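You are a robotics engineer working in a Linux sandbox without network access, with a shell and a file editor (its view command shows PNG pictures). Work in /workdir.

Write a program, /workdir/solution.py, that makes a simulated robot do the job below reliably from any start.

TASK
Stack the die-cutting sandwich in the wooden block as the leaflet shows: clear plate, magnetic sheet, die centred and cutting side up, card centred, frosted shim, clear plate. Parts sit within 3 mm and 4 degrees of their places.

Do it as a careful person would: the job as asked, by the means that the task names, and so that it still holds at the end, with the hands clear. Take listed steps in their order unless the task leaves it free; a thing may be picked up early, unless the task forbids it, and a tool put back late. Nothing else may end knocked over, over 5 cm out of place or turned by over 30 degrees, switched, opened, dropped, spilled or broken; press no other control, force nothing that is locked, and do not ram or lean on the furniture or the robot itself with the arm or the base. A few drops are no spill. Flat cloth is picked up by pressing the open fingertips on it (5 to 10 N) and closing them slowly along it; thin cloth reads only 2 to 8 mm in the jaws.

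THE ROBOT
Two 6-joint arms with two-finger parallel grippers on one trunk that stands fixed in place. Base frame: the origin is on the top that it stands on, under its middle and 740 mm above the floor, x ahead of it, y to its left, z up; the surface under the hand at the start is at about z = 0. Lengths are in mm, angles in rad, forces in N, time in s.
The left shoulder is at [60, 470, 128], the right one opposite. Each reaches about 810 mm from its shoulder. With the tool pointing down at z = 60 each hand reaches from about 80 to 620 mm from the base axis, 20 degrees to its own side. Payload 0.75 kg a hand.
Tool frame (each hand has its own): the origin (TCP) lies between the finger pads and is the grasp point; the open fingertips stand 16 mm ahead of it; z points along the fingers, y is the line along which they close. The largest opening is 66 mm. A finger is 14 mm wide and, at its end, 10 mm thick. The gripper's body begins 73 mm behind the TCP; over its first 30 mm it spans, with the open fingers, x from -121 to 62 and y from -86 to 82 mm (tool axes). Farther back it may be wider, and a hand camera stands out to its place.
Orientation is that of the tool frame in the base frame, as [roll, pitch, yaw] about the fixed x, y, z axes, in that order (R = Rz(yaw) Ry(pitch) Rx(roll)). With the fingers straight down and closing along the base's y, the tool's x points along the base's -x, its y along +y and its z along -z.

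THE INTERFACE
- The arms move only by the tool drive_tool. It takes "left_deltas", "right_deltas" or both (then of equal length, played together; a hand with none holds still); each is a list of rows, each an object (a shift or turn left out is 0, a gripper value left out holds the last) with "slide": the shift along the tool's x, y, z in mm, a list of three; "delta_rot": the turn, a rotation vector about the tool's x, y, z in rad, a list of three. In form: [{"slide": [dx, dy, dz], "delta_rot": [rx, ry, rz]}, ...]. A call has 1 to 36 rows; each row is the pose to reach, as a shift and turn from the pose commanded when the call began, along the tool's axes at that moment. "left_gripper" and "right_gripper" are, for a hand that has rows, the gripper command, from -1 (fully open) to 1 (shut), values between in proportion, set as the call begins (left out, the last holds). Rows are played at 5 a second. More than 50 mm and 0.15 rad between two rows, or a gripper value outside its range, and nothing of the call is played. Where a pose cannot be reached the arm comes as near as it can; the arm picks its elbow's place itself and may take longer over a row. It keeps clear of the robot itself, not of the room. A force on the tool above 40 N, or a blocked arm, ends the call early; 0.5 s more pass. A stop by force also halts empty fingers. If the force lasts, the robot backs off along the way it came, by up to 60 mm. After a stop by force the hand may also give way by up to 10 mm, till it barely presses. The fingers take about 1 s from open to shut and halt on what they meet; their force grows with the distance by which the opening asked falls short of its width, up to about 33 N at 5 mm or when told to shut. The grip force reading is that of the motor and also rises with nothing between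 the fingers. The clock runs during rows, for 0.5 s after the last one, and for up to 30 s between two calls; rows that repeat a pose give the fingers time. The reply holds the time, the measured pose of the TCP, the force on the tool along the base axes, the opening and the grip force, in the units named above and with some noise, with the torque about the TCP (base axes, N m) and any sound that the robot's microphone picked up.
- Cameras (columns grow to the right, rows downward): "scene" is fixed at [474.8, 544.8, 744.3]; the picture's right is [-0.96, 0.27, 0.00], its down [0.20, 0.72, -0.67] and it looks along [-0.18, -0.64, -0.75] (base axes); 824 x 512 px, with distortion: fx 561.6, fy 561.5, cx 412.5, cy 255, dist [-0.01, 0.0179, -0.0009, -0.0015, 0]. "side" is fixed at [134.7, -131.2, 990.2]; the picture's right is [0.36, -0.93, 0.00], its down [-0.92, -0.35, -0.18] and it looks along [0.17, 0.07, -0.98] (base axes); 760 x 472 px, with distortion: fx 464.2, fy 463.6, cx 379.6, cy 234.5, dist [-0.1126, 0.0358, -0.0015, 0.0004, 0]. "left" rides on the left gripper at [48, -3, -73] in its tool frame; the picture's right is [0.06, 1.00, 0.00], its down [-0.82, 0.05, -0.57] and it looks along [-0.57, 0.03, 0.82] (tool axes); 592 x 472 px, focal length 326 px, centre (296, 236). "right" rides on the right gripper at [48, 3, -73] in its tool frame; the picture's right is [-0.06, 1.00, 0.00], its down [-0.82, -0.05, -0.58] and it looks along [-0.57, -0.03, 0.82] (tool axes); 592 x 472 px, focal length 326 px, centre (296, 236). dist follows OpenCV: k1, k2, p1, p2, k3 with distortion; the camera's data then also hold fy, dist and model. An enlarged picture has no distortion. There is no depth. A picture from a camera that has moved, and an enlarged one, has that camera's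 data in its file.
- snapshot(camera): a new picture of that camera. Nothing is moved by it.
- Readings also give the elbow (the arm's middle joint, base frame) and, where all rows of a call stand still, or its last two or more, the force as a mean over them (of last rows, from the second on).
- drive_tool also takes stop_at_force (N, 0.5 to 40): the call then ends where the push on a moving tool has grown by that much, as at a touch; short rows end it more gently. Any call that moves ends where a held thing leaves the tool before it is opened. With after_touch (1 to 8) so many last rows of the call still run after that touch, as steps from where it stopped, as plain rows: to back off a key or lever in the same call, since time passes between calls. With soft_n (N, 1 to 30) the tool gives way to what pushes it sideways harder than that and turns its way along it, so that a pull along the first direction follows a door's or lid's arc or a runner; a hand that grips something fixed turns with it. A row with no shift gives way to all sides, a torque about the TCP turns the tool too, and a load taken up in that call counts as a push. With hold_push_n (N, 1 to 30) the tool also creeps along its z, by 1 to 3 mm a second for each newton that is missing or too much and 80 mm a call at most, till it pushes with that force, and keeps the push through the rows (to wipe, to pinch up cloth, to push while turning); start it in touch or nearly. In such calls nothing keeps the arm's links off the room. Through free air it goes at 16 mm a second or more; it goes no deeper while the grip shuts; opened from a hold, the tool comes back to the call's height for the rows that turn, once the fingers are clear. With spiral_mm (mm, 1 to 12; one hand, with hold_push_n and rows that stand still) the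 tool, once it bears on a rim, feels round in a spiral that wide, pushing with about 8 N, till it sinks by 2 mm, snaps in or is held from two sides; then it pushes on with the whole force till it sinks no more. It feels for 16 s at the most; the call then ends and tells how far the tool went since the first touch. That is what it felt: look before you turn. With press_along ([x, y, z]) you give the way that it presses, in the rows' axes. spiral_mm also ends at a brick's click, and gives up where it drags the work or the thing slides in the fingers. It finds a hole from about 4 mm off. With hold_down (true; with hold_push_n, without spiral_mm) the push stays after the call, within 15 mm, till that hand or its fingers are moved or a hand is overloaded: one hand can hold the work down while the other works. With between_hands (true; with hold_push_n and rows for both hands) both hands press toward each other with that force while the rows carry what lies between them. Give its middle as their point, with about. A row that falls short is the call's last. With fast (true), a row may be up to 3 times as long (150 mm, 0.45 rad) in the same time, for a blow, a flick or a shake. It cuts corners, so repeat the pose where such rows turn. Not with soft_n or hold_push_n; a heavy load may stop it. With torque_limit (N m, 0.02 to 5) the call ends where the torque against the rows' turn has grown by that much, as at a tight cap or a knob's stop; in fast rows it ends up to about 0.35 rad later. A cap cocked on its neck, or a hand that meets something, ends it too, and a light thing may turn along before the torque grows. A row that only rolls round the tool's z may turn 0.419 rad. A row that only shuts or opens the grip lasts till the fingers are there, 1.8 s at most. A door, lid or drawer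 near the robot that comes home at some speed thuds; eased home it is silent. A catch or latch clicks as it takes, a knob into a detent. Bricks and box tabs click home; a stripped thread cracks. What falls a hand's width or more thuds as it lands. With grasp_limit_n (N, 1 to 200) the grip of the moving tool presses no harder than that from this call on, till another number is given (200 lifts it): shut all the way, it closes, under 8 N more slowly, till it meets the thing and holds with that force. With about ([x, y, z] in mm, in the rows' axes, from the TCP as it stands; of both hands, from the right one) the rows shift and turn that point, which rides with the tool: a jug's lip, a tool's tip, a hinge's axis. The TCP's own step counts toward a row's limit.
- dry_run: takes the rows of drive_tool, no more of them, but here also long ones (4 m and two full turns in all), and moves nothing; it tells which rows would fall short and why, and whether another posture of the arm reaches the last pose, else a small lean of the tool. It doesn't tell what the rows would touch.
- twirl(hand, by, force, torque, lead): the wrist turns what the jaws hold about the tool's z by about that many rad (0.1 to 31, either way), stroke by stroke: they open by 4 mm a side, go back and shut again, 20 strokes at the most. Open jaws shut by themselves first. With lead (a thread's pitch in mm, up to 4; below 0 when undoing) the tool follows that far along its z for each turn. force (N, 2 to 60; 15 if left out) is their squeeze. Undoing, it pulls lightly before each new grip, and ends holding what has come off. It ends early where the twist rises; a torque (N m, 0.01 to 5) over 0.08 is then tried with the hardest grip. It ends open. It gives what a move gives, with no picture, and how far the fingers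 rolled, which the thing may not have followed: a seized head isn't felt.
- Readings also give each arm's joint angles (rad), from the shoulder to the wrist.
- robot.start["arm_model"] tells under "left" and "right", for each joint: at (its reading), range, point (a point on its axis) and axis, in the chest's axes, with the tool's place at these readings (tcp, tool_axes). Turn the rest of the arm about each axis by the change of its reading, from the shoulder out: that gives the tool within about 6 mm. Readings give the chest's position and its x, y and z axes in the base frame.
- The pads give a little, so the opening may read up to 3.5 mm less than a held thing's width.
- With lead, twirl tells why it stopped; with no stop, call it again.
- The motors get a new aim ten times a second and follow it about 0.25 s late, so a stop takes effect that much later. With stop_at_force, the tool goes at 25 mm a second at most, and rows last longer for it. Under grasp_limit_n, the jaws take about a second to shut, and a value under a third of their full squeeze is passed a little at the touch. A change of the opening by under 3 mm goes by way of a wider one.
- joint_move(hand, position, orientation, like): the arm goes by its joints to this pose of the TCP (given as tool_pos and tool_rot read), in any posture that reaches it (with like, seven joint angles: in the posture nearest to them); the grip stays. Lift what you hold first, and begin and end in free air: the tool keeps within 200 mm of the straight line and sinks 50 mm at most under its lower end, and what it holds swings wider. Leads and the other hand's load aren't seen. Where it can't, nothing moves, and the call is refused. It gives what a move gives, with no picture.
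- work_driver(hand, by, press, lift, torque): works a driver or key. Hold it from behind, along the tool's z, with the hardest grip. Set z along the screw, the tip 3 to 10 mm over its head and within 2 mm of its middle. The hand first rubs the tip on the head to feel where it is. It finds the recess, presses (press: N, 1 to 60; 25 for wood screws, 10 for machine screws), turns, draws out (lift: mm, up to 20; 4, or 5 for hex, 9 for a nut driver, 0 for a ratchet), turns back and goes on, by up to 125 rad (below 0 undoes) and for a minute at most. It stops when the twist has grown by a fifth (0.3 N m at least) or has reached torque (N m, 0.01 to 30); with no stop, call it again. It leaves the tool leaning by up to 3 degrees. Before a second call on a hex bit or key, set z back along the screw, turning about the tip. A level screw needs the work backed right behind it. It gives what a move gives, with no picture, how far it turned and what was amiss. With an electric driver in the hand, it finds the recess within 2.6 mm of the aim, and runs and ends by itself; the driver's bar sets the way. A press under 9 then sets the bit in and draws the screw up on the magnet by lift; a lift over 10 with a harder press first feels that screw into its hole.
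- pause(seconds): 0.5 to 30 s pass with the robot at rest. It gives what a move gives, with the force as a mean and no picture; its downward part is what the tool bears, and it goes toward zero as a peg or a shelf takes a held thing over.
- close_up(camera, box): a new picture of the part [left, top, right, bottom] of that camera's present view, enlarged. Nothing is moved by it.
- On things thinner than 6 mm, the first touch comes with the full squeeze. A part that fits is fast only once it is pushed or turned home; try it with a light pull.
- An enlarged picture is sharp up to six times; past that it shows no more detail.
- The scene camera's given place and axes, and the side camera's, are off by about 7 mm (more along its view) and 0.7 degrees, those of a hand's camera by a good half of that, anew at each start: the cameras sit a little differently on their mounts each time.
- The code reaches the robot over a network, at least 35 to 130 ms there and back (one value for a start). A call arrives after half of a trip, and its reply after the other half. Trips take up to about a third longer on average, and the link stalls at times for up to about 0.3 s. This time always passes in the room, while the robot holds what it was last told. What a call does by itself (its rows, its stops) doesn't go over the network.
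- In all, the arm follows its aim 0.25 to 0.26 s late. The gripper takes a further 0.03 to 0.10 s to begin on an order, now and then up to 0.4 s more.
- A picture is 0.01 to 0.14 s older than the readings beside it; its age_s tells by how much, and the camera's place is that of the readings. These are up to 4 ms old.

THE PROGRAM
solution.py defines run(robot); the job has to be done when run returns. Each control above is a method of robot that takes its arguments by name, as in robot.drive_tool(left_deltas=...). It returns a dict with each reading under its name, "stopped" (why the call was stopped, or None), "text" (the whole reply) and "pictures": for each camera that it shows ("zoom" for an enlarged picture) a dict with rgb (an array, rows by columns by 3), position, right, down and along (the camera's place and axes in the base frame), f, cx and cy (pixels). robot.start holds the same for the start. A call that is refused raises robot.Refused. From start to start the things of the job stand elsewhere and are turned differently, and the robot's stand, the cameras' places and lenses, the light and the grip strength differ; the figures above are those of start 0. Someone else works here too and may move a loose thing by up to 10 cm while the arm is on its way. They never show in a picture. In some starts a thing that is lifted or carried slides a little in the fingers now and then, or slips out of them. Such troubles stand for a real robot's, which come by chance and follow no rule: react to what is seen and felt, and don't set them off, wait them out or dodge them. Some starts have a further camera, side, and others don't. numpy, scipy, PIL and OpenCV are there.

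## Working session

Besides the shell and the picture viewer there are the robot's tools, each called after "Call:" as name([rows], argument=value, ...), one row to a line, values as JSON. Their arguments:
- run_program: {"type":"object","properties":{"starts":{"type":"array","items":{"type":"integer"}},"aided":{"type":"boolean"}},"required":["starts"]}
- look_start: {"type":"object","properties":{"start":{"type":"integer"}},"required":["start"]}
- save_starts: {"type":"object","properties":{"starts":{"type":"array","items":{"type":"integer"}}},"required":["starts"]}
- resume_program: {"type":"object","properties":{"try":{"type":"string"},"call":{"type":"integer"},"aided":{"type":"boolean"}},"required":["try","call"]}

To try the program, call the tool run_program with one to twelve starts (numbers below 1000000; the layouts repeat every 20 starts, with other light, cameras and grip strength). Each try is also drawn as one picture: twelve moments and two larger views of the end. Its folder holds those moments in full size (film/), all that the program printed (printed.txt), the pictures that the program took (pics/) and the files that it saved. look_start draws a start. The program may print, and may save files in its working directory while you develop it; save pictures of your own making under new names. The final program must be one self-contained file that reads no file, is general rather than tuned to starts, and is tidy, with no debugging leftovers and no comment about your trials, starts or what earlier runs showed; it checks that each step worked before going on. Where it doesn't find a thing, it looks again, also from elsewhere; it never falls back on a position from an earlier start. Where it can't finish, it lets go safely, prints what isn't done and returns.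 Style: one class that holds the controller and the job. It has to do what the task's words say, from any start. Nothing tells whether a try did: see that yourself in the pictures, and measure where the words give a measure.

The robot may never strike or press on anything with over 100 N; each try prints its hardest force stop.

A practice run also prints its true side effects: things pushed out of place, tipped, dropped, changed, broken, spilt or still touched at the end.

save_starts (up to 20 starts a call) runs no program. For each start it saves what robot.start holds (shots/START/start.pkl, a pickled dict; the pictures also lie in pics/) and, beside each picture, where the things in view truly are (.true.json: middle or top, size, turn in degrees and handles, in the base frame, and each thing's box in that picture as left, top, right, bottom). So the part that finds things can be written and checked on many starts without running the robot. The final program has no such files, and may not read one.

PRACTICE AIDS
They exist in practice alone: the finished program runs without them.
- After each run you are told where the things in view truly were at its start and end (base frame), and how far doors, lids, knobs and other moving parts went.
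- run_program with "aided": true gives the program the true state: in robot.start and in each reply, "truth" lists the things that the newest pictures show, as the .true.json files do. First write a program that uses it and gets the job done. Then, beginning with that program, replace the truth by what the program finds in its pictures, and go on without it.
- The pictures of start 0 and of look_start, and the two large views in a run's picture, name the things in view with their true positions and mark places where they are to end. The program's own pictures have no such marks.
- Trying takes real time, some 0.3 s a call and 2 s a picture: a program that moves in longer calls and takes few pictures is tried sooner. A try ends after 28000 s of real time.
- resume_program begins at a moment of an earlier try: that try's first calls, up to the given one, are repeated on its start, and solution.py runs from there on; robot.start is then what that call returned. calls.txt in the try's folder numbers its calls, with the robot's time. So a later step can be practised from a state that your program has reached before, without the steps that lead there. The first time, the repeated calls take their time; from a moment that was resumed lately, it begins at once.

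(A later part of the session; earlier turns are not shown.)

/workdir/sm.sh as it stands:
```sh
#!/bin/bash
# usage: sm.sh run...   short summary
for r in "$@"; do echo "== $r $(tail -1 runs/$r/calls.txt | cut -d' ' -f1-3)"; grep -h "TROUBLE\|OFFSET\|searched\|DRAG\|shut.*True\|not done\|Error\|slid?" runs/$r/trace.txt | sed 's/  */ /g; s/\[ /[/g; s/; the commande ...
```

```bash
cd /workdir; ./sm.sh 027_start10 027_start2 027_start3 | uniq | cut -c1-110
```

```text
== 027_start10 432 919.6 s
31 searched lower plate [-74.73 -210.16 8. ] [0. 0. 89.96] 1.0
TROUBLE injected drop lower plate 0.51
TROUBLE dropped
92 slid? [6.76 0.12 -0.52 0.05 1.46 0.4 ] 0.78 0.54
111 OFFSET lower plate [-0.55 -0.39 -0. 0. 0. -0.02] True
TROUBLE injected drop magnet 0.7
TROUBLE dropped
146 OFFSET magnet [-67.11 -28.93 14. 0. 0. -0.64] False
195 OFFSET magnet [-0.51 0.17 -0. 0. 0. 0.27] True
TROUBLE injected drop die 0.72
TROUBLE dropped
229 searched die [18.74 20.39 0. ] [0. 0. -25.25] 0.86
255 shut die 39.8 [0.06 0.25 0.07 0.01 -0.01 0. ] True 0.0
280 OFFSET die [-0.66 -0.75 -0. 0. 0. -0.23] True
TROUBLE injected drop card 0.57
TROUBLE dropped
304 DRAG card left [29.55 110.1 0. ]
341 searched card [36.13 67.7 0. ] [0. 0. -86.76] 0.86
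345 DRAG card left [-0.02 -48. 0. ]
397 shut card 0.2 [-1.32 -0. 7.08 -0. 0.01 0. ] True -1.8
TROUBLE the fingers missed the card
423 shut card 51.2 [1.22 -0.01 1.1 -0. -0. -0. ] True -1.8
444 OFFSET card [0.36 0.36 -0. 0. 0. -0.04] True
TROUBLE injected drop shim 0.44
TROUBLE dropped
489 shut shim 54.9 [0.92 0.01 1.55 -0. -0. -0. ] True -1.57
STOP 6 (left hand): the held thing left the tool
494 searched shim [13.62 127.97 7.58] [-14.43 10.8 -73.68] 0.52
502 searched shim [13.35 127.51 8.12] [-14.35 10.89 -73.39] 0.04
509 searched shim [12.81 127.75 7.84] [-14.51 10.73 -74.28] 0.15
525 searched shim [13.22 128.11 8.01] [-14.37 10.86 -73.42] 0.43
533 searched shim [222.69 -211.99 -9. ] [0. 0. -89.22] 0.25
538 searched shim [269.48 -218.12 -9. ] [0. 0. 89.21] 0.17
TROUBLE the shim isn't to be found
547 searched shim [11.78 127.1 3. ] [7.42 -5.45 -73.76] 0.68
547 DRAG shim left [-37.25 139.1 0. ]
597 searched shim [-19.46 254.15 6.44] [-11.67 8.75 -73.26] 0.33
606 searched shim [-19.45 255.63 6.31] [-12.73 9.46 -73.15] 0.05
616 searched shim [-49.75 167.38 11. ] [0. 0. 16.56] 0.02
633 searched shim [-19.18 253.44 6.45] [-11.57 8.89 -73.21] 0.53
644 searched shim [216.99 -210.47 -9. ] [0. 0. -87.46] 0.22
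654 searched shim [-6.77 203.06 6.03] [-3.8 5.93 -73.11] 0.02
TROUBLE the shim isn't to be found
664 searched shim [-19.4 254.21 6.44] [-11.69 8.74 -73.25] 0.37
674 searched shim [-19.74 256.74 6.28] [-12.74 9.44 -73.17] 0.03
684 searched shim [7.68 201.78 6.29] [-0.19 4.87 -4.47] 0.04
701 searched shim [-19.17 253.46 6.48] [-11.61 8.83 -73.26] 0.55
TROUBLE the shim is no longer where it was
727 searched shim [-19.06 253.67 6.38] [-11.7 8.73 -73.46] 0.52
735 searched shim [-14.25 229.42 6.3 ] [-5.54 7.2 -73.05] 0.07
743 searched shim [15.84 126.78 0. ] [0. 0. -74.8] 0.0
761 searched shim [-19.19 253.45 6.48] [-11.61 8.83 -73.28] 0.53
772 searched shim [274.9 -217.79 -9. ] [0. 0. 89.05] 0.17
782 searched shim [-6.54 202.32 5.99] [-3.8 5.93 -73.1 ] 0.02
TROUBLE the shim isn't to be found
792 searched shim [-19.09 253.56 6.39] [-11.69 8.74 -73.36] 0.52
800 searched shim [-14.12 230.3 6.4 ] [-5.33 7.02 -72.38] 0.05
809 searched shim [16.29 124.64 0. ] [0. 0. -74.88] 0.0
826 searched shim [-19.23 253.53 6.46] [-11.6 8.86 -73.25] 0.53
837 searched shim [216.9 -212.95 -9. ] [0. 0. -87.68] 0.17
846 searched shim [-6.7 202.94 6. ] [-4.6 6.22 -73.03] 0.02
TROUBLE the shim isn't to be found
856 searched shim [-19.09 253.59 6.3 ] [-11.68 8.75 -73.32] 0.53
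864 searched shim [-14.63 230.68 6.47] [-5.38 7. -73.1 ] 0.05
872 searched shim [-44.97 167.75 10.84] [1.19 7.34 17.8 ] 0.02
887 searched shim [-19.18 253.46 6.48] [-11.62 8.83 -73.29] 0.52
898 searched shim [275.09 -217.71 -9. ] [0. 0. 89.15] 0.15
908 searched shim [-20.42 256.27 6.16] [-10.56 8.64 -78.32] 0.18
TROUBLE the shim isn't to be found
not done: ['shim', 'upper plate']
== 027_start2 384 672.1 s
TROUBLE injected drop lower plate 0.49
TROUBLE dropped
80 OFFSET lower plate [-0.25 0.29 -0. 0. 0. -0.15] True
TROUBLE injected drop magnet 0.76
TROUBLE dropped
106 OFFSET magnet [-50.18 -22.74 11.7 -3.57 8.01 0.79] False
142 OFFSET magnet [-0.32 0.47 -0. 0. 0. 0.4 ] True
145 searched die [74.45 59.96 8. ] [0. 0. -29.3] 0.62
TROUBLE injected drop die 0.71
TROUBLE dropped
174 searched die [23.49 6.46 8.98] [4.2 23.12 10.43] 0.78
223 OFFSET die [1.38 -0.46 -0. 0. 0. 0.69] True
TROUBLE injected drop card 0.67
TROUBLE dropped
246 searched card [11.59 -24.3 14.78] [30.49 27.73 83.05] 0.63
246 DRAG card right [23.23 34.99 0. ]
280 searched card [34.25 1.78 0. ] [0. 0. 86.75] 0.68
280 DRAG card right [-7.48 -119.77 0. ]
345 shut card 51.6 [0.43 0.06 1.57 0. -0. -0. ] True -1.8
STOP 7 (right hand): the held thing left the tool
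350 searched card [23.94 -107.65 0. ] [0. 0. 88.69] 1.0
378 shut card 51.4 [0.65 0. 1.67 0. -0. -0. ] True -1.8
STOP 6 (right hand): the held thing left the tool
382 searched card [22.23 -108.11 0. ] [0. 0. 87.61] 0.91
409 shut card 51.4 [0.76 0.11 1.61 0. -0. -0. ] True -1.8
STOP 7 (right hand): the held thing left the tool
414 searched card [20.53 -109.78 9.57] [13.82 14.4 86.85] 0.5
420 searched card [19.79 -108.98 0. ] [0. 0. 86.24] 0.91
451 shut card 0.7 [-0.15 0.06 3.21 0.01 0. -0. ] True -4.8
TROUBLE the fingers missed the card
471 shut card 51.2 [-1.3 0.12 2.49 0.01 0.01 -0.01] True -4.8
STOP 4 (right hand): the held thing left the tool
475 searched card [19.24 -112.08 9.48] [14.26 13.63 81.59] 0.4
504 shut card 51.6 [1.52 -0.17 2.04 0. -0.01 0.01] True -1.8
STOP 7 (right hand): the held thing left the tool
509 searched card [14.37 -117.3 10.05] [15.82 13.72 77.17] 0.5
514 searched card [12.55 -116.69 30.61] [26.74 20.75 75.16] 0.4
519 searched card [7.2 -115.16 25.51] [41.65 22.93 54.16] 0.05
534 searched card [13.87 -118.02 10.18] [15.87 13.75 78.5 ] 0.41
542 searched card [39.28 -90.45 20.54] [39.91 12.92 34.81] 0.02
550 searched card [12.33 -129.52 24.18] [34.31 33.12 82.75] 0.1
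TROUBLE the card isn't to be found
559 searched card [14.38 -117.22 10.09] [15.79 13.73 76.84] 0.5
566 searched card [13.95 -125.35 8.16] [17.29 10.95 64.93] 0.09
574 searched card [17.43 -115.78 20.75] [34. 28.18 70.45] 0.0
590 searched card [13.76 -118.02 10.49] [15.86 13.75 78.38] 0.45
598 searched card [37.2 -111.65 7.83] [0.12 12.37 -4.45] 0.08
606 searched card [13.72 -158.74 0. ] [0. 0. -77.98] 0.0
TROUBLE the card isn't to be found
614 searched card [14.32 -117.07 10.14] [15.85 13.65 76.5 ] 0.5
622 searched card [12.29 -116.24 30.24] [25.75 20.7 75.04] 0.35
628 searched card [12.96 -114.58 20.12] [23.14 21.52 73.21] 0.05
645 searched card [13.78 -117.98 10.18] [15.89 13.72 78.38] 0.45
653 searched card [17.54 -121.73 17.99] [37.39 21.54 57.41] 0.04
661 searched card [16.7 -127.72 18.05] [34.85 27.53 73.3 ] 0.05
TROUBLE the card isn't to be found
not done: ['card', 'shim', 'upper plate']
== 027_start3 251 775.3 s
TROUBLE injected drop lower plate 0.78
TROUBLE dropped
44 OFFSET lower plate [-44.62 -9.17 12.96 -2.43 8.92 -2.99] False
68 slid? [0.59 0.24 0.18 -1.54 0.49 -0.24] 0.75 0.53
84 OFFSET lower plate [-0.62 -0.23 -0. 0. 0. -0.04] True
TROUBLE injected drop magnet 0.65
TROUBLE dropped
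109 searched magnet [-32.01 -94.47 23.43] [-46.46 44.95 -79.45] 0.59
109 DRAG magnet right [27.68 -46.36 0. ]
145 searched magnet [-36.2 -51.1 29.63] [-47.98 45.79 -80.82] 0.1
153 searched magnet [14.31 -132.26 4.42] [9.52 1.8 20.03] 0.02
160 searched magnet [-36.59 -104.47 28.86] [41.7 43.67 81.74] 0.5
177 searched magnet [-244.82 379.54 -5.26] [-7.46 1.33 -13.96] 0.08
182 searched magnet [-221.96 311.45 11.12] [-25.12 0.74 -1.99] 0.48
188 searched magnet [-243.35 14.9 -9. ] [0. 0. 82.55] 0.12
TROUBLE the magnet isn't to be found
195 searched magnet [2.53 -139.15 0. ] [0. 0. -88.66] 0.0
201 searched magnet [27.02 -174.35 5.28] [9.35 -9.38 -89.54] 0.0
207 searched magnet [44.77 -207.74 8. ] [0. 0. 89.94] 0.0
225 searched magnet [-131.29 299.45 7.38] [-29.35 3.77 6.13] 0.53
230 searched magnet [-206.85 344.42 5.6 ] [-7.44 0.94 -36.63] 0.21
236 searched magnet [-232.8 18.6 -9. ] [0. 0. 85.76] 0.07
TROUBLE the magnet isn't to be found
244 searched magnet [1.93 -139.38 0. ] [0. 0. -89.22] 0.0
251 searched magnet [27.05 -174.3 5.28] [9.36 -9.38 -89.59] 0.0
257 searched magnet [44.71 -207.63 8. ] [0. 0. 89.94] 0.0
276 searched magnet [-199.75 360.06 -4.51] [-0.87 -3.65 -33.29] 0.2
283 searched magnet [-160.71 324.85 4.16] [-27.09 5.31 18.43] 0.37
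290 searched magnet [-284.67 -24.1 -9. ] [0. 0. -27.1] 0.1
TROUBLE the magnet isn't to be found
298 searched magnet [2.19 -139. 0. ] [0. 0. -89.02] 0.0
305 searched magnet [28.38 -174.33 5.56] [-9.37 -9.36 89.61] 0.0
312 searched magnet [44.76 -207.8 8. ] [0. 0. 89.94] 0.0
331 searched magnet [-128.58 297.34 8.44] [-28.45 7.02 19.6 ] 0.46
336 searched magnet [-170.59 345.41 3.48] [-6.71 11.62 40.43] 0.21
344 searched magnet [-232.51 18.94 -9. ] [0. 0. 85.35] 0.12
TROUBLE the magnet isn't to be found
352 searched magnet [6. -139.5 0. ] [0. 0. -84.17] 0.0
360 searched magnet [28.37 -174.32 5.56] [-9.37 -9.37 89.61] 0.0
366 searched magnet [44.71 -207.65 8. ] [0. 0. 89.96] 0.0
385 searched magnet [-131.13 300.65 6.77] [-29.19 3.54 5.21] 0.48
393 searched magnet [-192.54 343.47 -4.1 ] [-1.17 -3.89 -38.45] 0.07
401 searched magnet [-233.01 18.65 -9. ] [0. 0. 85.94] 0.07
TROUBLE the magnet isn't to be found
410 searched magnet [2. -138.93 0. ] [0. 0. -89.55] 0.0
419 searched magnet [28.42 -174.39 5.85] [-9.36 -9.38 89.64] 0.0
427 searched magnet [44.77 -207.67 8. ] [0. 0. 89.98] 0.0
446 searched magnet [-151.16 327.82 2.42] [-26.98 6.3 23.25] 0.22
452 searched magnet [-215.19 336.17 11.48] [-18.53 -1.11 -57.3 ] 0.3
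459 searched magnet [-231.78 18.57 -9. ] [0. 0. 84.46] 0.12
TROUBLE the magnet isn't to be found
467 searched magnet [2.01 -139.94 0. ] [0. 0. -89.24] 0.0
474 searched magnet [27.03 -174.34 5.28] [9.35 -9.38 -89.56] 0.0
480 searched magnet [-16.3 -74.63 40.5 ] [-55.57 31.21 -48.3 ] 0.2
498 searched magnet [-134.14 370.84 -1.72] [-10.2 -3.44 43.06] 0.37
504 searched magnet [-206.95 343.51 5.96] [-8.08 1.11 -36.59] 0.21
512 searched magnet [-231.63 18.34 -9. ] [0. 0. 84.41] 0.12
TROUBLE the magnet isn't to be found
522 searched magnet [2.31 -139.91 0. ] [0. 0. -89.44] 0.0
531 searched magnet [28.42 -174.38 5.85] [-9.36 -9.38 89.62] 0.0
539 searched magnet [-25.27 -81.02 28.55] [-26.5 22.21 -52.82] 0.05
560 searched magnet [-205.02 355.13 -4.64] [-0.78 -3.68 -36.04] 0.2
568 searched magnet [-173.27 343.7 5.66] [-9.26 11.43 37.37] 0.28
576 searched magnet [-234.09 19.31 -9. ] [0. 0. 87.04] 0.07
TROUBLE the magnet isn't to be found
586 searched magnet [2.34 -134.58 0. ] [0. 0. -89.44] 0.0
595 searched magnet [27.09 -174.41 5.57] [9.37 -9.37 -89.57] 0.0
602 searched magnet [44.8 -207.72 8. ] [0. 0. 89.95] 0.0
623 searched magnet [-126.36 299.52 7.24] [-29.3 3.32 4.77] 0.45
632 searched magnet [-168.96 345.22 3.42] [-6.92 10.85 40.08] 0.25
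640 searched magnet [-242.5 16.3 -9. ] [0. 0. 79.65] 0.0
TROUBLE the magnet isn't to be found
650 searched magnet [2.31 -139.1 0. ] [0. 0. -88.95] 0.0
658 searched magnet [28.37 -174.34 5.56] [-9.37 -9.37 89.6 ] 0.0
666 searched magnet [-24.65 -79.63 27.65] [-27.79 22. -52.8 ] 0.05
685 searched magnet [-150.57 320.91 2.13] [-20.44 8.19 22.74] 0.4
692 searched magnet [-204.31 342.87 7.64] [-11.19 1.64 -36.65] 0.17
700 searched magnet [-232.61 19.03 -9. ] [0. 0. 85.4] 0.07
TROUBLE the magnet isn't to be found
710 searched magnet [1.83 -138.96 0. ] [0. 0. -89.57] 0.0
718 searched magnet [28.37 -174.3 5.56] [-9.38 -9.36 89.64] 0.0
726 searched magnet [44.8 -207.67 8. ] [0. 0. 89.99] 0.0
747 searched magnet [-198.33 361.5 -4.29] [-0.83 -3.41 -32.72] 0.18
754 searched magnet [-220.81 319.42 7.93] [-27.42 -1.48 -10.1 ] 0.55
762 searched magnet [-233.29 19.16 -9. ] [0. 0. 86.18] 0.12
TROUBLE the magnet isn't to be found
not done: ['magnet', 'die', 'card', 'shim', 'upper plate']
```

```bash
cd /workdir && ls && cat geo.py && cat vis.py
```

```text
an1.py
an10.py
an11.py
an12.py
an13.py
an14.py
an15.py
an16.py
an17.py
an18.py
an19.py
an2.py
an20.py
an3.py
an4.py
an5.py
an6.py
an7.py
an8.py
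an9.py
arms.py
build.sh
core.py
dev.py
e1.py
e2.py
e3.py
e4.py
e5.py
exp2.py
exp3.py
exp4.py
exp_common.py
geo.py
grid.py
h2.py
harness.py
head.py
job.py
job_v1.py
job_v2.py
lib.py
mont.py
pics
resume.sh
runs
shots
sm.sh
solution.py
start0
stop_die.py
t1.py
t10.py
t11.py
t12.py
t13.py
t14.py
t15.py
t16.py
t17.py
t18.py
t19.py
t2.py
t20.py
t21.py
t22.py
t3.py
t4.py
t5.py
t6.py
t7.py
t8.py
t9.py
tail.py
tmp
tr.sh
vis.py
vis_v2.py
import itertools

import cv2
import numpy as np
from scipy.optimize import linprog
from scipy.spatial.transform import Rotation

HANDS = ("left", "right")
JOINTS = [0, 1, 3, 4, 5, 6]
DOWN = np.diag([-1.0, 1.0, -1.0])
TIP_IN_TOOL = (3.0, 0.0, 16.0)
FULL_GAP = 66.0
FINGER_OUTLINE = np.array([[10.9, 15.0, -30], [4.9, 1.9, 0], [4.9, -0.15, 0], [-4.9, -0.15, 0], [-23.1, 5.0, -50]])


def turn(w):
    return Rotation.from_rotvec(w).as_matrix()


def frame(R=np.eye(3), p=(0, 0, 0)):
    T = np.eye(4)
    T[:3, :3], T[:3, 3] = R, p
    return T


def shift(x=0.0, y=0.0, z=0.0):
    return frame(p=(x, y, z))


def level(x, y, z, yaw):
    return frame(turn([0, 0, yaw]), (x, y, z))


def inverse(T):
    return frame(T[:3, :3].T, -T[:3, :3].T @ T[:3, 3])


def carry(T, points):
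    return np.asarray(points) @ T[:3, :3].T + T[:3, 3]


def yaw_of(T):
    return np.arctan2(T[1, 0], T[0, 0])


def wrap(angle, period=2 * np.pi):
    return (angle + period / 2) % period - period / 2


def unit(v):
    return v / np.maximum(np.linalg.norm(v, axis=-1, keepdims=True), 1e-9)


def twist(A, B):
    """Shift and turn, along the common axes, that lead from pose A to pose B."""
    return np.r_[B[:3, 3] - A[:3, 3], Rotation.from_matrix(B[:3, :3] @ A[:3, :3].T).as_rotvec()]


def nudged(T, step):
    return frame(turn(step[3:]) @ T[:3, :3], T[:3, 3] + step[:3])


def ramp(value, none, full):
    return np.clip((value - none) / (full - none), 0, 1)


def camera_frame(pic):
    u, _, vt = np.linalg.svd(np.c_[pic["right"], pic["down"], pic["along"]])
    return frame(u @ vt, pic["position"])


def pixels(pic, points):
    """Picture places of points given in the camera's frame."""
    return points[..., :2] / np.maximum(points[..., 2:], 1.0) * pic["f"] + (pic["cx"], pic["cy"])


def sample(image, uv):
    uv = (uv - 0.5).astype(np.float32)
    return cv2.remap(image, uv[..., 0], uv[..., 1], cv2.INTER_LINEAR, borderMode=cv2.BORDER_REPLICATE)


def mat_mask(rgb):
    r, g, b = cv2.split(cv2.GaussianBlur(rgb.astype(np.float32), (0, 0), 1.0) + 4)
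    return (g > 1.12 * r) & (g > 1.08 * b) & (g > 25) & (g - b > 0.3 * (g - r))


def grid_marks(pic, sigma=1.3):
    """Points on the mat's printed lines: their rays, the normals of their lines' planes of sight, their contrast."""
    mat = cv2.morphologyEx(mat_mask(pic["rgb"]).astype(np.uint8), cv2.MORPH_CLOSE, np.ones((3, 3)))
    mat = cv2.erode(mat, np.ones((7, 7)), borderValue=0) > 0
    grey = np.log(pic["rgb"].astype(np.float32) @ np.float32([0.4, 0.4, 0.2]) + 10)
    x = np.arange(-6.0, 7.0)
    g0 = np.exp(-x * x / 2 / sigma ** 2)
    g0 /= g0.sum()
    g1, g2 = x * g0 / sigma ** 2, (x * x - x * x @ g0) * g0 / sigma ** 4
    gx, gy, xx, yy, xy = (cv2.sepFilter2D(grey, -1, a, b) for a, b in ((g1, g0), (g0, g1), (g2, g0), (g0, g2), (g1, g1)))
    spread = np.hypot((xx - yy) / 2, xy)
    across, along = spread - (xx + yy) / 2, -spread - (xx + yy) / 2
    weight = np.maximum(across, 0) ** 2
    angle = 0.5 * np.arctan2(*(cv2.GaussianBlur(weight * m, (0, 0), 1.5) for m in (-2 * xy, yy - xx)))
    nx, ny = np.cos(angle), np.sin(angle)
    crest = (gx * nx + gy * ny) / np.maximum(across, 1e-6)
    on = mat & (across > 0.003) & (np.abs(along) < 0.4 * across) & (np.abs(crest) < 0.6)
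    v, u = np.nonzero(on)
    nx, ny, crest = nx[on], ny[on], crest[on]
    rays = np.c_[(u + 0.5 + crest * nx - pic["cx"]) / pic["f"], (v + 0.5 + crest * ny - pic["cy"]) / pic["f"], np.ones(len(u))]
    return rays, unit(np.cross(rays, np.c_[-ny, nx, np.zeros(len(u))])), across[on]


def camera_on_grid(pic, guess):
    """The camera's pose over the mat's 10 mm grid (every fifth line bold) that is nearest to the guess, or None."""
    rays, planes, contrast = grid_marks(pic)
    if len(rays) < 400:
        return None
    trust = np.minimum(contrast / np.percentile(contrast, 80), 1.0)
    R = guess[:3, :3]
    for scale in (0.15, 0.1, 0.06, 0.04, 0.03, 0.03, 0.02, 0.02):
        normals = planes @ R.T
        axis = np.argmax(np.abs(normals[:, :2]), axis=1)
        runs = np.eye(3)[1 - axis]
        miss, J = (normals * runs).sum(1), np.cross(normals, runs)
        w = trust / (1 + (miss / scale) ** 2) ** 2
        R = turn(-np.linalg.solve(J.T @ (J * w[:, None]) + 1e-3 * np.eye(3), J.T @ (w * miss))) @ R
    keep = (np.abs(miss) < 0.1) & (unit(rays @ R.T)[:, 2] < -0.3)
    rays, axis, trust, contrast = rays[keep], axis[keep], trust[keep], contrast[keep]
    if np.bincount(axis, minlength=2).min() < 80:
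        return None
    each = np.arange(len(axis))
    d = unit(rays @ R.T)
    slope, w = -d[each, axis] / d[:, 2], trust * d[:, 2] ** 4
    heights = guess[2, 3] + np.arange(-22, 22, 0.25)
    waves = np.array([np.exp(0.2j * np.pi * np.outer(heights, slope[axis == i])) @ w[axis == i] for i in (0, 1)])
    best = np.argmax(np.abs(waves).sum(0))
    p = np.r_[-np.angle(waves[:, best]) * 5 / np.pi, heights[best]]
    for scale in (4, 3, 2, 1.5, 1, 1, 0.7, 0.7):
        d = rays @ R.T
        reach = -p[2] / d[:, 2]
        place = p[axis] + d[each, axis] * reach
        pull = np.eye(3)[axis] - np.outer(d[each, axis] / d[:, 2], (0, 0, 1))
        mm_per_px = np.linalg.norm((pull @ R)[:, :2], axis=1) * reach / pic["f"]
        miss = wrap(place, 10) / mm_per_px
        J = np.c_[pull, np.cross(d * reach[:, None], pull)] / mm_per_px[:, None]
        w = trust / (1 + (miss / scale) ** 2) ** 2
        step = -np.linalg.solve(J.T @ (J * w[:, None]) + np.diag([1e-3] * 3 + [10.0] * 3), J.T @ (w * miss))
        p, R = p + step[:3], turn(step[3:]) @ R
    fits = np.abs(miss) < 0.8
    if fits.mean() < 0.6:
        return None
    line, ink = np.round(place / 10).astype(int), np.log(contrast * mm_per_px)
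    for i in (0, 1):
        own = fits & (axis == i)
        ids, counts = np.unique(line[own], return_counts=True)
        ids, counts = ids[counts >= 8], counts[counts >= 8]
        if len(ids) < 4:
            return None
        bold = np.array([np.median(ink[own & (line == k)]) for k in ids])
        bold -= [np.median(bold[np.abs(ids - k) <= 3]) for k in ids]
        votes = np.bincount(ids % 5, bold * np.sqrt(5 * counts / counts.sum()), minlength=5)
        clear = votes.max() - np.sort(votes)[-2] > 0.5
        p[i] = guess[i, 3] + wrap(p[i] - 10 * np.argmax(votes) - guess[i, 3], 50 if clear else 10)
    return frame(R, p)


def finger_edges(gap):
    """Points on both fingers' outlines in the tip frame, with the outline's direction there."""
    points, runs = [], []
    for side in (-1, 1):
        corners = (FINGER_OUTLINE + (0, gap / 2, 0)) * (1, side, 1)
        for i, count in ((0, 16), (2, 8), (3, 16)):
            points.append(corners[i] + np.outer(np.linspace(0.12, 0.88, count), corners[i + 1] - corners[i]))
            runs.append(np.tile(-side * unit(corners[i + 1] - corners[i]), (count, 1)))
    return np.vstack(points), np.vstack(runs)


def camera_on_hand(pic, nominal, gap):
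    """The camera's pose in the tip frame, from where it sees the fingers, or None."""
    points, runs = finger_edges(gap)
    green = pic["rgb"][..., 1].astype(np.float32)

    def outline(step):
        T = inverse(nudged(nominal, step))
        uv = pixels(pic, carry(T, points))
        t = unit(pixels(pic, carry(T, points + 0.1 * runs)) - uv)
        return uv, np.c_[t[:, 1], -t[:, 0]]

    def slopes(step):
        return np.array([outline(step + 1e-4 * e)[0] - outline(step)[0] for e in np.eye(6)]) / 1e-4

    step = np.zeros(6)
    uv, normal = outline(step)
    tries = np.mgrid[-11:12, -11:12, -11:12].reshape(3, -1).T * 1.2
    moved = uv + np.einsum("ki,inj->knj", tries, slopes(step)[:3])
    soft = cv2.GaussianBlur(np.log(green + 10), (0, 0), 2)
    score = np.clip(sample(soft, moved + 4 * normal) - sample(soft, moved - 4 * normal), -0.5, 0.6).mean(1)
    step[:3] = tries[np.argmax(score - 2e-4 * (tries ** 2).sum(1))]
    sharp = cv2.GaussianBlur(green, (0, 0), 0.7)
    prior = np.diag(np.array([4, 4, 4, 0.005, 0.005, 0.005]) ** -2.0)
    for span in (12, 6, 3, 2, 2):
        uv, normal = outline(step)
        offsets = np.arange(-span - 1, span + 1.01, 0.125)
        profile = sample(sharp, uv[:, None] + normal[:, None] * offsets[:, None])
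        rise = profile[:, 16:] - profile[:, :-16]
        miss = offsets[8:-8][rise.argmax(1)]
        J = (slopes(step) * normal).sum(2).T
        change = np.zeros(6)
        for _ in range(4):
            w = (rise.max(1) > 8) / (1 + ((miss - J @ change) / (0.4 * span)) ** 2) / 0.16
            change = np.linalg.solve(J.T @ (J * w[:, None]) + prior, J.T @ (w * miss) - prior @ step)
        step += change
    fits = (rise.max(1) > 8) & (np.abs(miss) < 0.8)
    return nudged(nominal, step) if fits.mean() > 0.8 else None


SIZE = {"plate": (152, 56, 3), "magnet": (152, 56, 1), "die": (42, 42, 2), "card": (76, 52, 1), "shim": (152, 56, 1),
        "block": (190, 84, 43)}
BLOCK_BOXES = [((-95, -42, 0), (95, 42, 16)), ((-76, -21, 16), (76, 21, 26)),
               ((76.8, -37.8, 16), (90.8, 37.8, 43)), ((61, 28.8, 16), (76.8, 37.8, 43))]
BLOCK_EDGES = [((63, 37.8, 43), (89, 37.8, 43)), ((90.8, 1, 43), (90.8, 36, 43)), ((63, 31.8, 43), (78, 31.8, 43)),
               ((79.8, 1, 43), (79.8, 30, 43)), ((61, 33, 43), (61, 37, 43)), ((2, 41.65, 15.65), (90, 41.65, 15.65)),
               ((94.65, 1, 15.65), (94.65, 38, 15.65)), ((61, 37.8, 20), (61, 37.8, 41)), ((90.8, 37.8, 20), (90.8, 37.8, 41))]
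MIRRORS = np.array([(1, 1, 1), (-1, 1, 1), (1, -1, 1), (-1, -1, 1)])
MAT_HALF = np.array([150, 310, 4.5])
RISER = 8.0


def boxes(kind, pose, margin=0.0):
    """The solid parts of a thing, each as the pose of its middle and its half size."""
    if kind == "block":
        corners = {tuple(np.sort(np.array(box) * m, axis=0).ravel()) for box in BLOCK_BOXES for m in MIRRORS}
        corners = [np.reshape(c, (2, 3)) for c in corners]
    else:
        corners = [np.array([(-0.5, -0.5, 0), (0.5, 0.5, 1)]) * SIZE[kind]]
    return [(pose @ shift(*c.mean(0)), (c[1] - c[0]) / 2 + margin) for c in corners]


def risers(kind, home):
    """The small blocks on which a part lies at first."""
    apart, length, width = {"die": (0, 22, 22), "card": (20, 8, 32)}.get(kind, (45, 10, 36))
    return [(home @ shift(side * apart, 0, -RISER / 2), np.array([length, width, RISER]) / 2) for side in (-1, 1)]


def crossing(solid, start, way):
    """At which multiples of their ways some lines enter and leave a solid."""
    pose, half = solid
    start, way = carry(inverse(pose), start), way @ pose[:3, :3] + 1e-9
    a, b = (-half - start) / way, (half - start) / way
    return np.minimum(a, b).max(-1), np.maximum(a, b).min(-1)


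def heights(solids, points, margin=0.0):
    """The height of the highest solid, or else of the table, within a margin round each point's plumb line."""
    top = np.full(points.shape[:-1], -2 * MAT_HALF[2])
    for pose, half in solids:
        enter, leave = crossing((pose, half + (margin, margin, 0)), points * (1, 1, 0), np.array([0, 0, 1.0]))
        top = np.where(enter < leave, np.maximum(top, leave), top)
    return top


def resting(kind, pose, solids):
    """The pose in which a thing comes to lie when it is let down on the solids at this place."""
    flat = level(*pose[:2, 3], 0, yaw_of(pose))
    if kind == "block":
        return flat
    points = np.mgrid[-1:1:31j, -1:1:15j, 0:1].reshape(3, -1).T * (np.array(SIZE[kind]) / 2 - 1.5)
    points = points[np.linalg.norm(points, axis=1) < (20 if kind == "die" else np.inf)]
    dx, dy, z = linprog([0, 0, 1], -(points + (0, 0, 1)), -heights(solids, carry(flat, points)), bounds=(None, None)).x
    return flat @ frame(turn([np.arctan(dy), -np.arctan(dx), 0]), (0, 0, z))


def die_outline():
    """Points on the die's scallops and on its snowflake, one arm of which lies along y, with the edges' directions."""
    edges = [(17.7 * lobe + 3.3 * lobe * way, lobe * way) for lobe in np.exp(1j * np.radians([-20, 0, 20])) for way in np.exp([-0.8j, 0, 0.8j])]
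    for side in (-1j, 1j):
        branch = np.exp(0.84 * side)
        edges += [(r + 1.15 * side, -side) for r in (3.5, 5, 6.5, 13.2, 14.4)]
        edges += [(8.5 + (r + 1.15 * side) * branch, -side * branch) for r in (2, 4)] + [(8.5 + 6.1 * branch, -branch)]
    places, normals = (np.outer(1j * np.exp(1j * np.pi * np.arange(6) / 3), column).ravel() for column in zip(*edges, (15.7, -1)))
    return np.c_[places.real, places.imag, np.full(len(places), 1.2)], np.c_[-normals.imag, normals.real, np.zeros(len(places))]


def outline(kind, eye):
    """Points on the edges of a thing as seen from eye (its own frame), with the edges' directions."""
    length, width, height = SIZE[kind]
    if kind == "die":
        return die_outline()
    u, v = length / 2, width / 2
    lines = [((1, v, height), (u - 6, v, height), 3.0), ((u, v - 6, height), (u, 0.75, height), 1.5)]
    if kind == "block":
        lines = [(a, b, 4.0 if b[0] - a[0] > 50 else 2.0) for a, b in BLOCK_EDGES]
    points, runs = [], []
    for (a, b, pitch), m in itertools.product(lines, MIRRORS):
        way = np.subtract(b, a)
        points.append(np.linspace(a, b, int(np.linalg.norm(way) / pitch) + 1) * m)
        runs.append(np.tile(-unit(way) * m * m.prod(), (len(points[-1]), 1)))
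    points, runs = np.vstack(points), np.vstack(runs)
    if kind != "block":
        points[(np.cross(runs, (0, 0, 1)) * (eye - points)).sum(1) > 0, 2] = 0
    return points, runs


def in_sight(pic, points, solids=()):
    """Which points lie in the picture, hidden neither by the solids nor by the fingers."""
    seen = carry(inverse(pic["pose"]), points)
    uv = pixels(pic, seen)
    clear = (seen[:, 2] > 20) & (uv > 3).all(1) & (uv < np.subtract(pic["rgb"].shape[1::-1], 3)).all(1)
    for solid in solids:
        enter, leave = crossing(solid, pic["pose"][:3, 3], points - pic["pose"][:3, 3])
        clear &= enter >= np.minimum(leave, 1)
    for side in (-1, 1) if "mount" in pic else ():
        rim = carry(inverse(pic["mount"]), (FINGER_OUTLINE + (0, pic["gap"] / 2, 0)) * (1, side, 1))
        walls = side * unit(np.cross(rim[[0, 2, 3]], rim[[1, 3, 4]]))
        clear &= (unit(seen) @ walls.T).max(1) > 0.015
    return clear


def tones(pic):
    """Lightness, redness and blueness of each pixel, as logarithms relative to the mat's colour."""
    if "tones" not in pic:
        whole = pic.get("whole", pic["rgb"])
        mat = mat_mask(whole)
        usual = np.median(whole[mat], axis=0) if mat.sum() > 500 else np.array([60, 125, 85])
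        r, g, b = cv2.split(np.log((cv2.GaussianBlur(pic["rgb"].astype(np.float32), (0, 0), 0.8) + 3) / np.float32(usual + 3)))
        pic["tones"] = cv2.merge([g, r - g, b - g])
    return pic["tones"]


def likeness(kind, tone):
    """How much, from 0 to 1, these tones look like a thing of this kind."""
    light, red, blue = np.moveaxis(tone, -1, 0)
    if kind == "block":
        return ramp(red - blue, 0.25, 0.8) * ramp(red, 0.2, 0.45)
    if kind == "card":
        return ramp(blue - 0.5 * red, 0.08, 0.2) * ramp(red, 0.45, 0.25) * ramp(light, -0.7, -0.3)
    if kind == "magnet":
        return ramp(red, 0.15, 0.4) * ramp(light, -0.2, -0.55) * ramp(blue, -0.05, 0.1)
    if kind == "plate":
        return ramp(red + blue, -0.1, 0.4)
    return ramp(red, 0.15, 0.35) * ramp(blue, -0.02, 0.1) * ramp(light, *((-0.3, 0.1) if kind == "shim" else (-0.8, -0.4)))


def steel(pic):
    return np.float32(likeness("die", tones(pic)) * np.exp(np.minimum(tones(pic)[..., 0], 0.3)))


def die_near(pic, pose, radius):
    """The pose, in the same plane and turned by at most 30 degrees, at which the die's pattern shows best."""
    span = int(2 * radius) + 46
    places = np.mgrid[-span:span + 1, -span:span + 1, 2:3][..., 0].transpose(1, 2, 0) / 2
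    image = cv2.GaussianBlur(sample(steel(pic), pixels(pic, carry(inverse(pic["pose"]) @ pose, places))), (0, 0), 1.0)
    points, runs = die_outline()
    yaws, scores = np.radians(np.arange(-30, 30, 2.5)), []
    for yaw in yaws:
        pattern = np.zeros((93, 93), np.float32)
        for side in (-1, 1):
            at = np.rint(2 * carry(level(0, 0, 0, yaw), points + side * np.cross((0, 0, 1), runs))).astype(int) + 46
            np.add.at(pattern, (at[:, 0], at[:, 1]), side)
        scores.append(cv2.matchTemplate(image, pattern, cv2.TM_CCORR))
    k, x, y = np.unravel_index(np.argmax(scores), np.shape(scores))
    return pose @ level((x + 46 - span) / 2, (y + 46 - span) / 2, 0, yaws[k])


def edge_strength(pic, kind, uv, normal, offsets, veiled):
    """How much of an edge of this kind of thing lies at each offset (pixels, outward) from each place."""
    def across(image, gap):
        places = [uv[:, None] + normal[:, None] * (offsets + side * gap)[:, None] for side in (-1, 1)]
        along = np.c_[-normal[:, 1], normal[:, 0]][:, None]
        return [sum(sample(image, p + k * along) for k in (-1.5, 0, 1.5)) / 3 for p in places]

    if "soft" not in pic:
        pic["soft"] = cv2.GaussianBlur(pic["rgb"].astype(np.float32), (0, 0), 0.8)
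    if veiled:
        light, red, _ = np.moveaxis(np.subtract(*across(cv2.GaussianBlur(tones(pic), (0, 0), 1.0), 1.5)), -1, 0)
        return np.maximum(-red, 0) * (np.abs(light) < 0.08) / 0.012
    if kind == "plate":
        inner, outer = across(tones(pic), 1.5)
        wide = np.mean([np.subtract(*across(tones(pic), gap))[..., 2] for gap in (3.0, 4.5, 6.0)], axis=0)
        bluer = (inner - outer)[..., 2] * np.clip(0.1 + wide / 0.06, 0.1, 1) / 0.04
        dimmer = np.minimum((outer - inner)[..., 0] / 0.1, 1.5) * ramp(outer[..., 0], 0.2, 0.4) * ramp(inner[..., 0], -0.05, 0.1)
        return np.maximum(np.maximum(bluer, dimmer), 0)
    if kind == "die":
        inner, outer = across(steel(pic), 1.25)
        return 5 * np.maximum(inner - outer, 0) / (inner + 0.3)
    inner, outer = across(tones(pic), 2.5)
    belongs = 1.0 if kind == "block" else 0.15 + 0.85 * likeness(kind, inner)
    inner, outer = across(pic["soft"], 1.0)
    return belongs * np.linalg.norm(inner - outer, axis=-1) / 22


def fit(pics, kind, pose, reach, solids=(), veiled=False):
    """The pose, within reach (shift and turn along the thing's own axes), at which its edges meet the pictures' best,
    and the share of the edges in sight that do so."""
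    reach = np.array(reach, float)
    if kind == "die":
        pose, reach = die_near(pics[0], pose, reach[0]), np.minimum(reach, (1, 1, 2, 0.2, 0.2, 0.04))
    free = np.nonzero(reach)[0]
    rng = np.random.default_rng(0)

    def placed(step):
        return pose @ nudged(np.eye(4), step)

    def observe(step, span, pitch):
        rows, T = [], placed(step)
        for pic in pics:
            view = inverse(pic["pose"]) @ T
            points, runs = outline(kind, inverse(view)[:3, 3])
            keep = in_sight(pic, carry(T, points), list(solids) + (boxes(kind, T, -0.3) if kind == "block" else []))
            points, runs = points[keep], runs[keep]
            uv = pixels(pic, carry(view, points))
            t = unit(pixels(pic, carry(view, points + 0.1 * runs)) - uv)
            normal = np.c_[-t[:, 1], t[:, 0]]
            J = np.array([((pixels(pic, carry(inverse(pic["pose"]) @ placed(step + 1e-4 * e), points)) - uv) * normal).sum(1) / 1e-4
                          for e in np.eye(6)[free]]).T
            if kind == "plate":
                rim = np.abs(((pixels(pic, carry(view, points + (0, 0, 3))) - uv) * normal).sum(1, keepdims=True))
                uv = uv + normal * np.clip(1.1 - 0.2 * rim, 0, 1)  # a narrow rim blurs outward
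            if keep.any():
                rows.append((edge_strength(pic, kind, uv, normal, np.arange(-span, span + 0.01, pitch), veiled), J, np.rint(runs[:, 0])))
        return [np.concatenate(column) for column in zip(*rows)] if sum(len(row[1]) for row in rows) >= 20 else None

    step = np.zeros(6)
    for share in (1.0, 0.25):
        seen = observe(step, 90, 1.0)
        if seen is None:
            return pose, 0.0
        strength, J, _ = seen
        strength = np.tanh(strength / 1.5)
        tries = rng.uniform(-1, 1, (12000, len(free))) * reach[free] * share
        for blur, scatter in ((2.0, 0.1), (1.2, 0.04), (0.6, 0.015), (0.3, 0.0)):
            table = cv2.GaussianBlur(strength, (0, 1), blur)
            at = np.clip(np.rint(tries @ J.T).astype(int) + 90, 0, 180)
            score = table[np.arange(len(J)), at].mean(1) - 0.02 * (((tries + step[free]) / reach[free]) ** 2).mean(1)
            best = tries[np.argsort(-score)[:150]]
            tries = np.vstack([best, np.repeat(best, 20, 0) + rng.normal(0, scatter, (3000, len(free))) * reach[free] * share])
        step[free] += best[0]
    rough = 0.7 * pics[0]["f"] / np.linalg.norm(twist(pose, pics[0]["pose"])[:3]) if kind == "die" else 1.0
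    prior = np.diag(reach[free] ** -2.0)
    for span in np.array((3.0, 2.5, 2.0, 2.0)) * rough:
        seen = observe(step, span, 0.125)
        if seen is None:
            return pose, 0.0
        strength, J, side = seen
        miss, peak = strength.argmax(1) * 0.125 - span, np.tanh(strength.max(1) / 1.5)
        peak[np.abs(miss) > span - 0.1] = 0
        change = np.zeros(len(free))
        for _ in range(5):
            w = peak ** 2 / (1 + ((miss - J @ change) / (0.3 * span)) ** 2) ** 2
            change = np.linalg.solve(J.T @ (J * w[:, None]) + prior, J.T @ (w * miss) - prior @ step[free])
        step[free] += change
    met = (peak > 0.3) & (np.abs(miss - J @ change) < (1.6 if kind == "plate" else 1.2 * rough))
    groups = {"die": [np.isfinite(side)], "block": [side == 0, side != 0]}.get(kind, [side == 0, side > 0, side < 0])
    return placed(step), min(met[group].sum() / max(group.sum(), 10) for group in groups)


def flattened(pic, middle, radius, z, solids=(), pitch=2.0):
    """The picture's tones laid on a level square, which of them are in sight, and their places."""
    axis = np.arange(-radius, radius + 0.1, pitch)
    places = np.dstack([*np.meshgrid(middle[0] + axis, middle[1] + axis), np.full((len(axis),) * 2, z)])
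    seen = in_sight(pic, places.reshape(-1, 3), solids).reshape(places.shape[:2])
    return sample(tones(pic), pixels(pic, carry(inverse(pic["pose"]), places))), seen, places


def mat_pose(pic, middle):
    """The middle and turn of the mat, or None."""
    tone, seen, places = flattened(pic, middle, 560, 0.0)
    green = seen & (np.abs(tone[..., 1]) < 0.25) & (np.abs(tone[..., 2]) < 0.18) & (np.abs(tone[..., 0]) < 0.9)
    count, labels, stats, _ = cv2.connectedComponentsWithStats(cv2.morphologyEx(green.astype(np.uint8), cv2.MORPH_OPEN, np.ones((3, 3))))
    if count < 2 or stats[1:, -1].max() < 10000:
        return None
    centre, _, angle = cv2.minAreaRect(places[labels == 1 + np.argmax(stats[1:, -1]), :2].astype(np.float32))
    return level(*centre, 0, wrap(np.radians(angle), np.pi / 2))


def grid_repeat(pic, scene):
    """The shift, by whole bold squares of the grid, that makes a hand's picture agree best with the scene's."""
    def layout(picture, middle):
        tone, seen, _ = flattened(picture, middle, 240, 4.0, pitch=4.0)
        return cv2.GaussianBlur(np.clip(tone[..., 1], 0, 0.4), (0, 0), 1.5), seen

    middle = carry(pic["pose"], (0, 0, 200))
    own, seen = layout(pic, middle)
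    steps = [np.array((x, y, 0)) for x in (-50, 0, 50) for y in (-50, 0, 50)]
    return min(steps, key=lambda step: np.abs(own - layout(scene, middle + step)[0])[seen].mean())


def search(pic, kind, middle, radius, z, solids=()):
    """The likeliest level poses of a thing within radius of a place, each with its score."""
    height = SIZE[kind][2]
    tone, seen, places = flattened(pic, middle, radius + SIZE[kind][0] / 2 + 10, z + height / 2, solids)
    like = likeness(kind, tone)
    if kind == "plate":
        seen &= cv2.erode(((np.abs(tone[..., 1]) < 0.42) & (np.abs(tone[..., 2]) < 0.22)).astype(np.uint8), np.ones((3, 3))) > 0
        like = 3 * (like - 0.2)
    like, seen = (like * seen).astype(np.float32), seen.astype(np.float32)
    sight = np.r_[middle[:2], z] - pic["pose"][:3, 3]
    cube = np.array(list(itertools.product((-1, 1), repeat=3)))
    yaws, scores = np.arange(0, np.pi, np.pi / 30)[:1 if kind == "die" else None], []
    half_span = int(0.3 * SIZE[kind][0] + (26 if kind == "block" else 10))
    for yaw in yaws:
        shape = np.zeros((2 * half_span + 1,) * 2, np.uint8)
        for pose, half in boxes(kind, level(0, 0, -height / 2, yaw)):
            corners = carry(pose, outline(kind, sight)[0] - (0, 0, 1) if kind == "die" else cube * half)
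            corners = (corners - np.outer(corners[:, 2] / sight[2], sight))[:, :2] / 2 + half_span
            cv2.fillConvexPoly(shape, cv2.convexHull(np.int32(corners * 16)), 1, shift=4)
        ring = np.float32(cv2.dilate(shape, np.ones((9, 9))) - shape)
        inside = np.float32(shape - cv2.erode(shape, np.ones((9, 9))) if kind in ("block", "plate") else shape)
        within, around, known = (cv2.filter2D(image, -1, k / k.sum(), borderType=cv2.BORDER_CONSTANT)
                                 for image, k in ((like, inside), (like, ring), (seen, ring)))
        scores.append(within - np.maximum(around, 0) / np.maximum(known, 0.5))
    best, turned = np.max(scores, 0), yaws[np.argmax(scores, 0)]
    best[np.linalg.norm(places[..., :2] - middle[:2], axis=-1) > radius] = -1
    found = []
    for _ in range(4):
        at = np.unravel_index(np.argmax(best), best.shape)
        found.append((best[at], level(*places[at][:2], z, turned[at])))
        best[np.linalg.norm(places - places[at], axis=-1) < 50] = -1
    return found


def rim_shows(pic, seat):
    """Whether a clear plate lies in this seat on the shim: its far rim then shows as a dim bluish band past the shim's end."""
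    places = np.mgrid[66:81:0.25, -18:19:2, 3:4][..., 0].transpose(1, 2, 0)
    if (inverse(seat) @ pic["pose"])[0, 3] > 0:
        places = places * (-1, 1, 1)
    places = carry(seat, places)
    light, _, blue = sample(tones(pic), pixels(pic, carry(inverse(pic["pose"]), places))).mean(1).T
    band = 66 + np.nonzero((blue > blue[0] - 0.08) & (light < light[0] - 0.25))[0] / 4
    return in_sight(pic, places.reshape(-1, 3)).mean() > 0.9 and len(band) >= 4 and abs(band[-1] - 75.7) < 2.2
```

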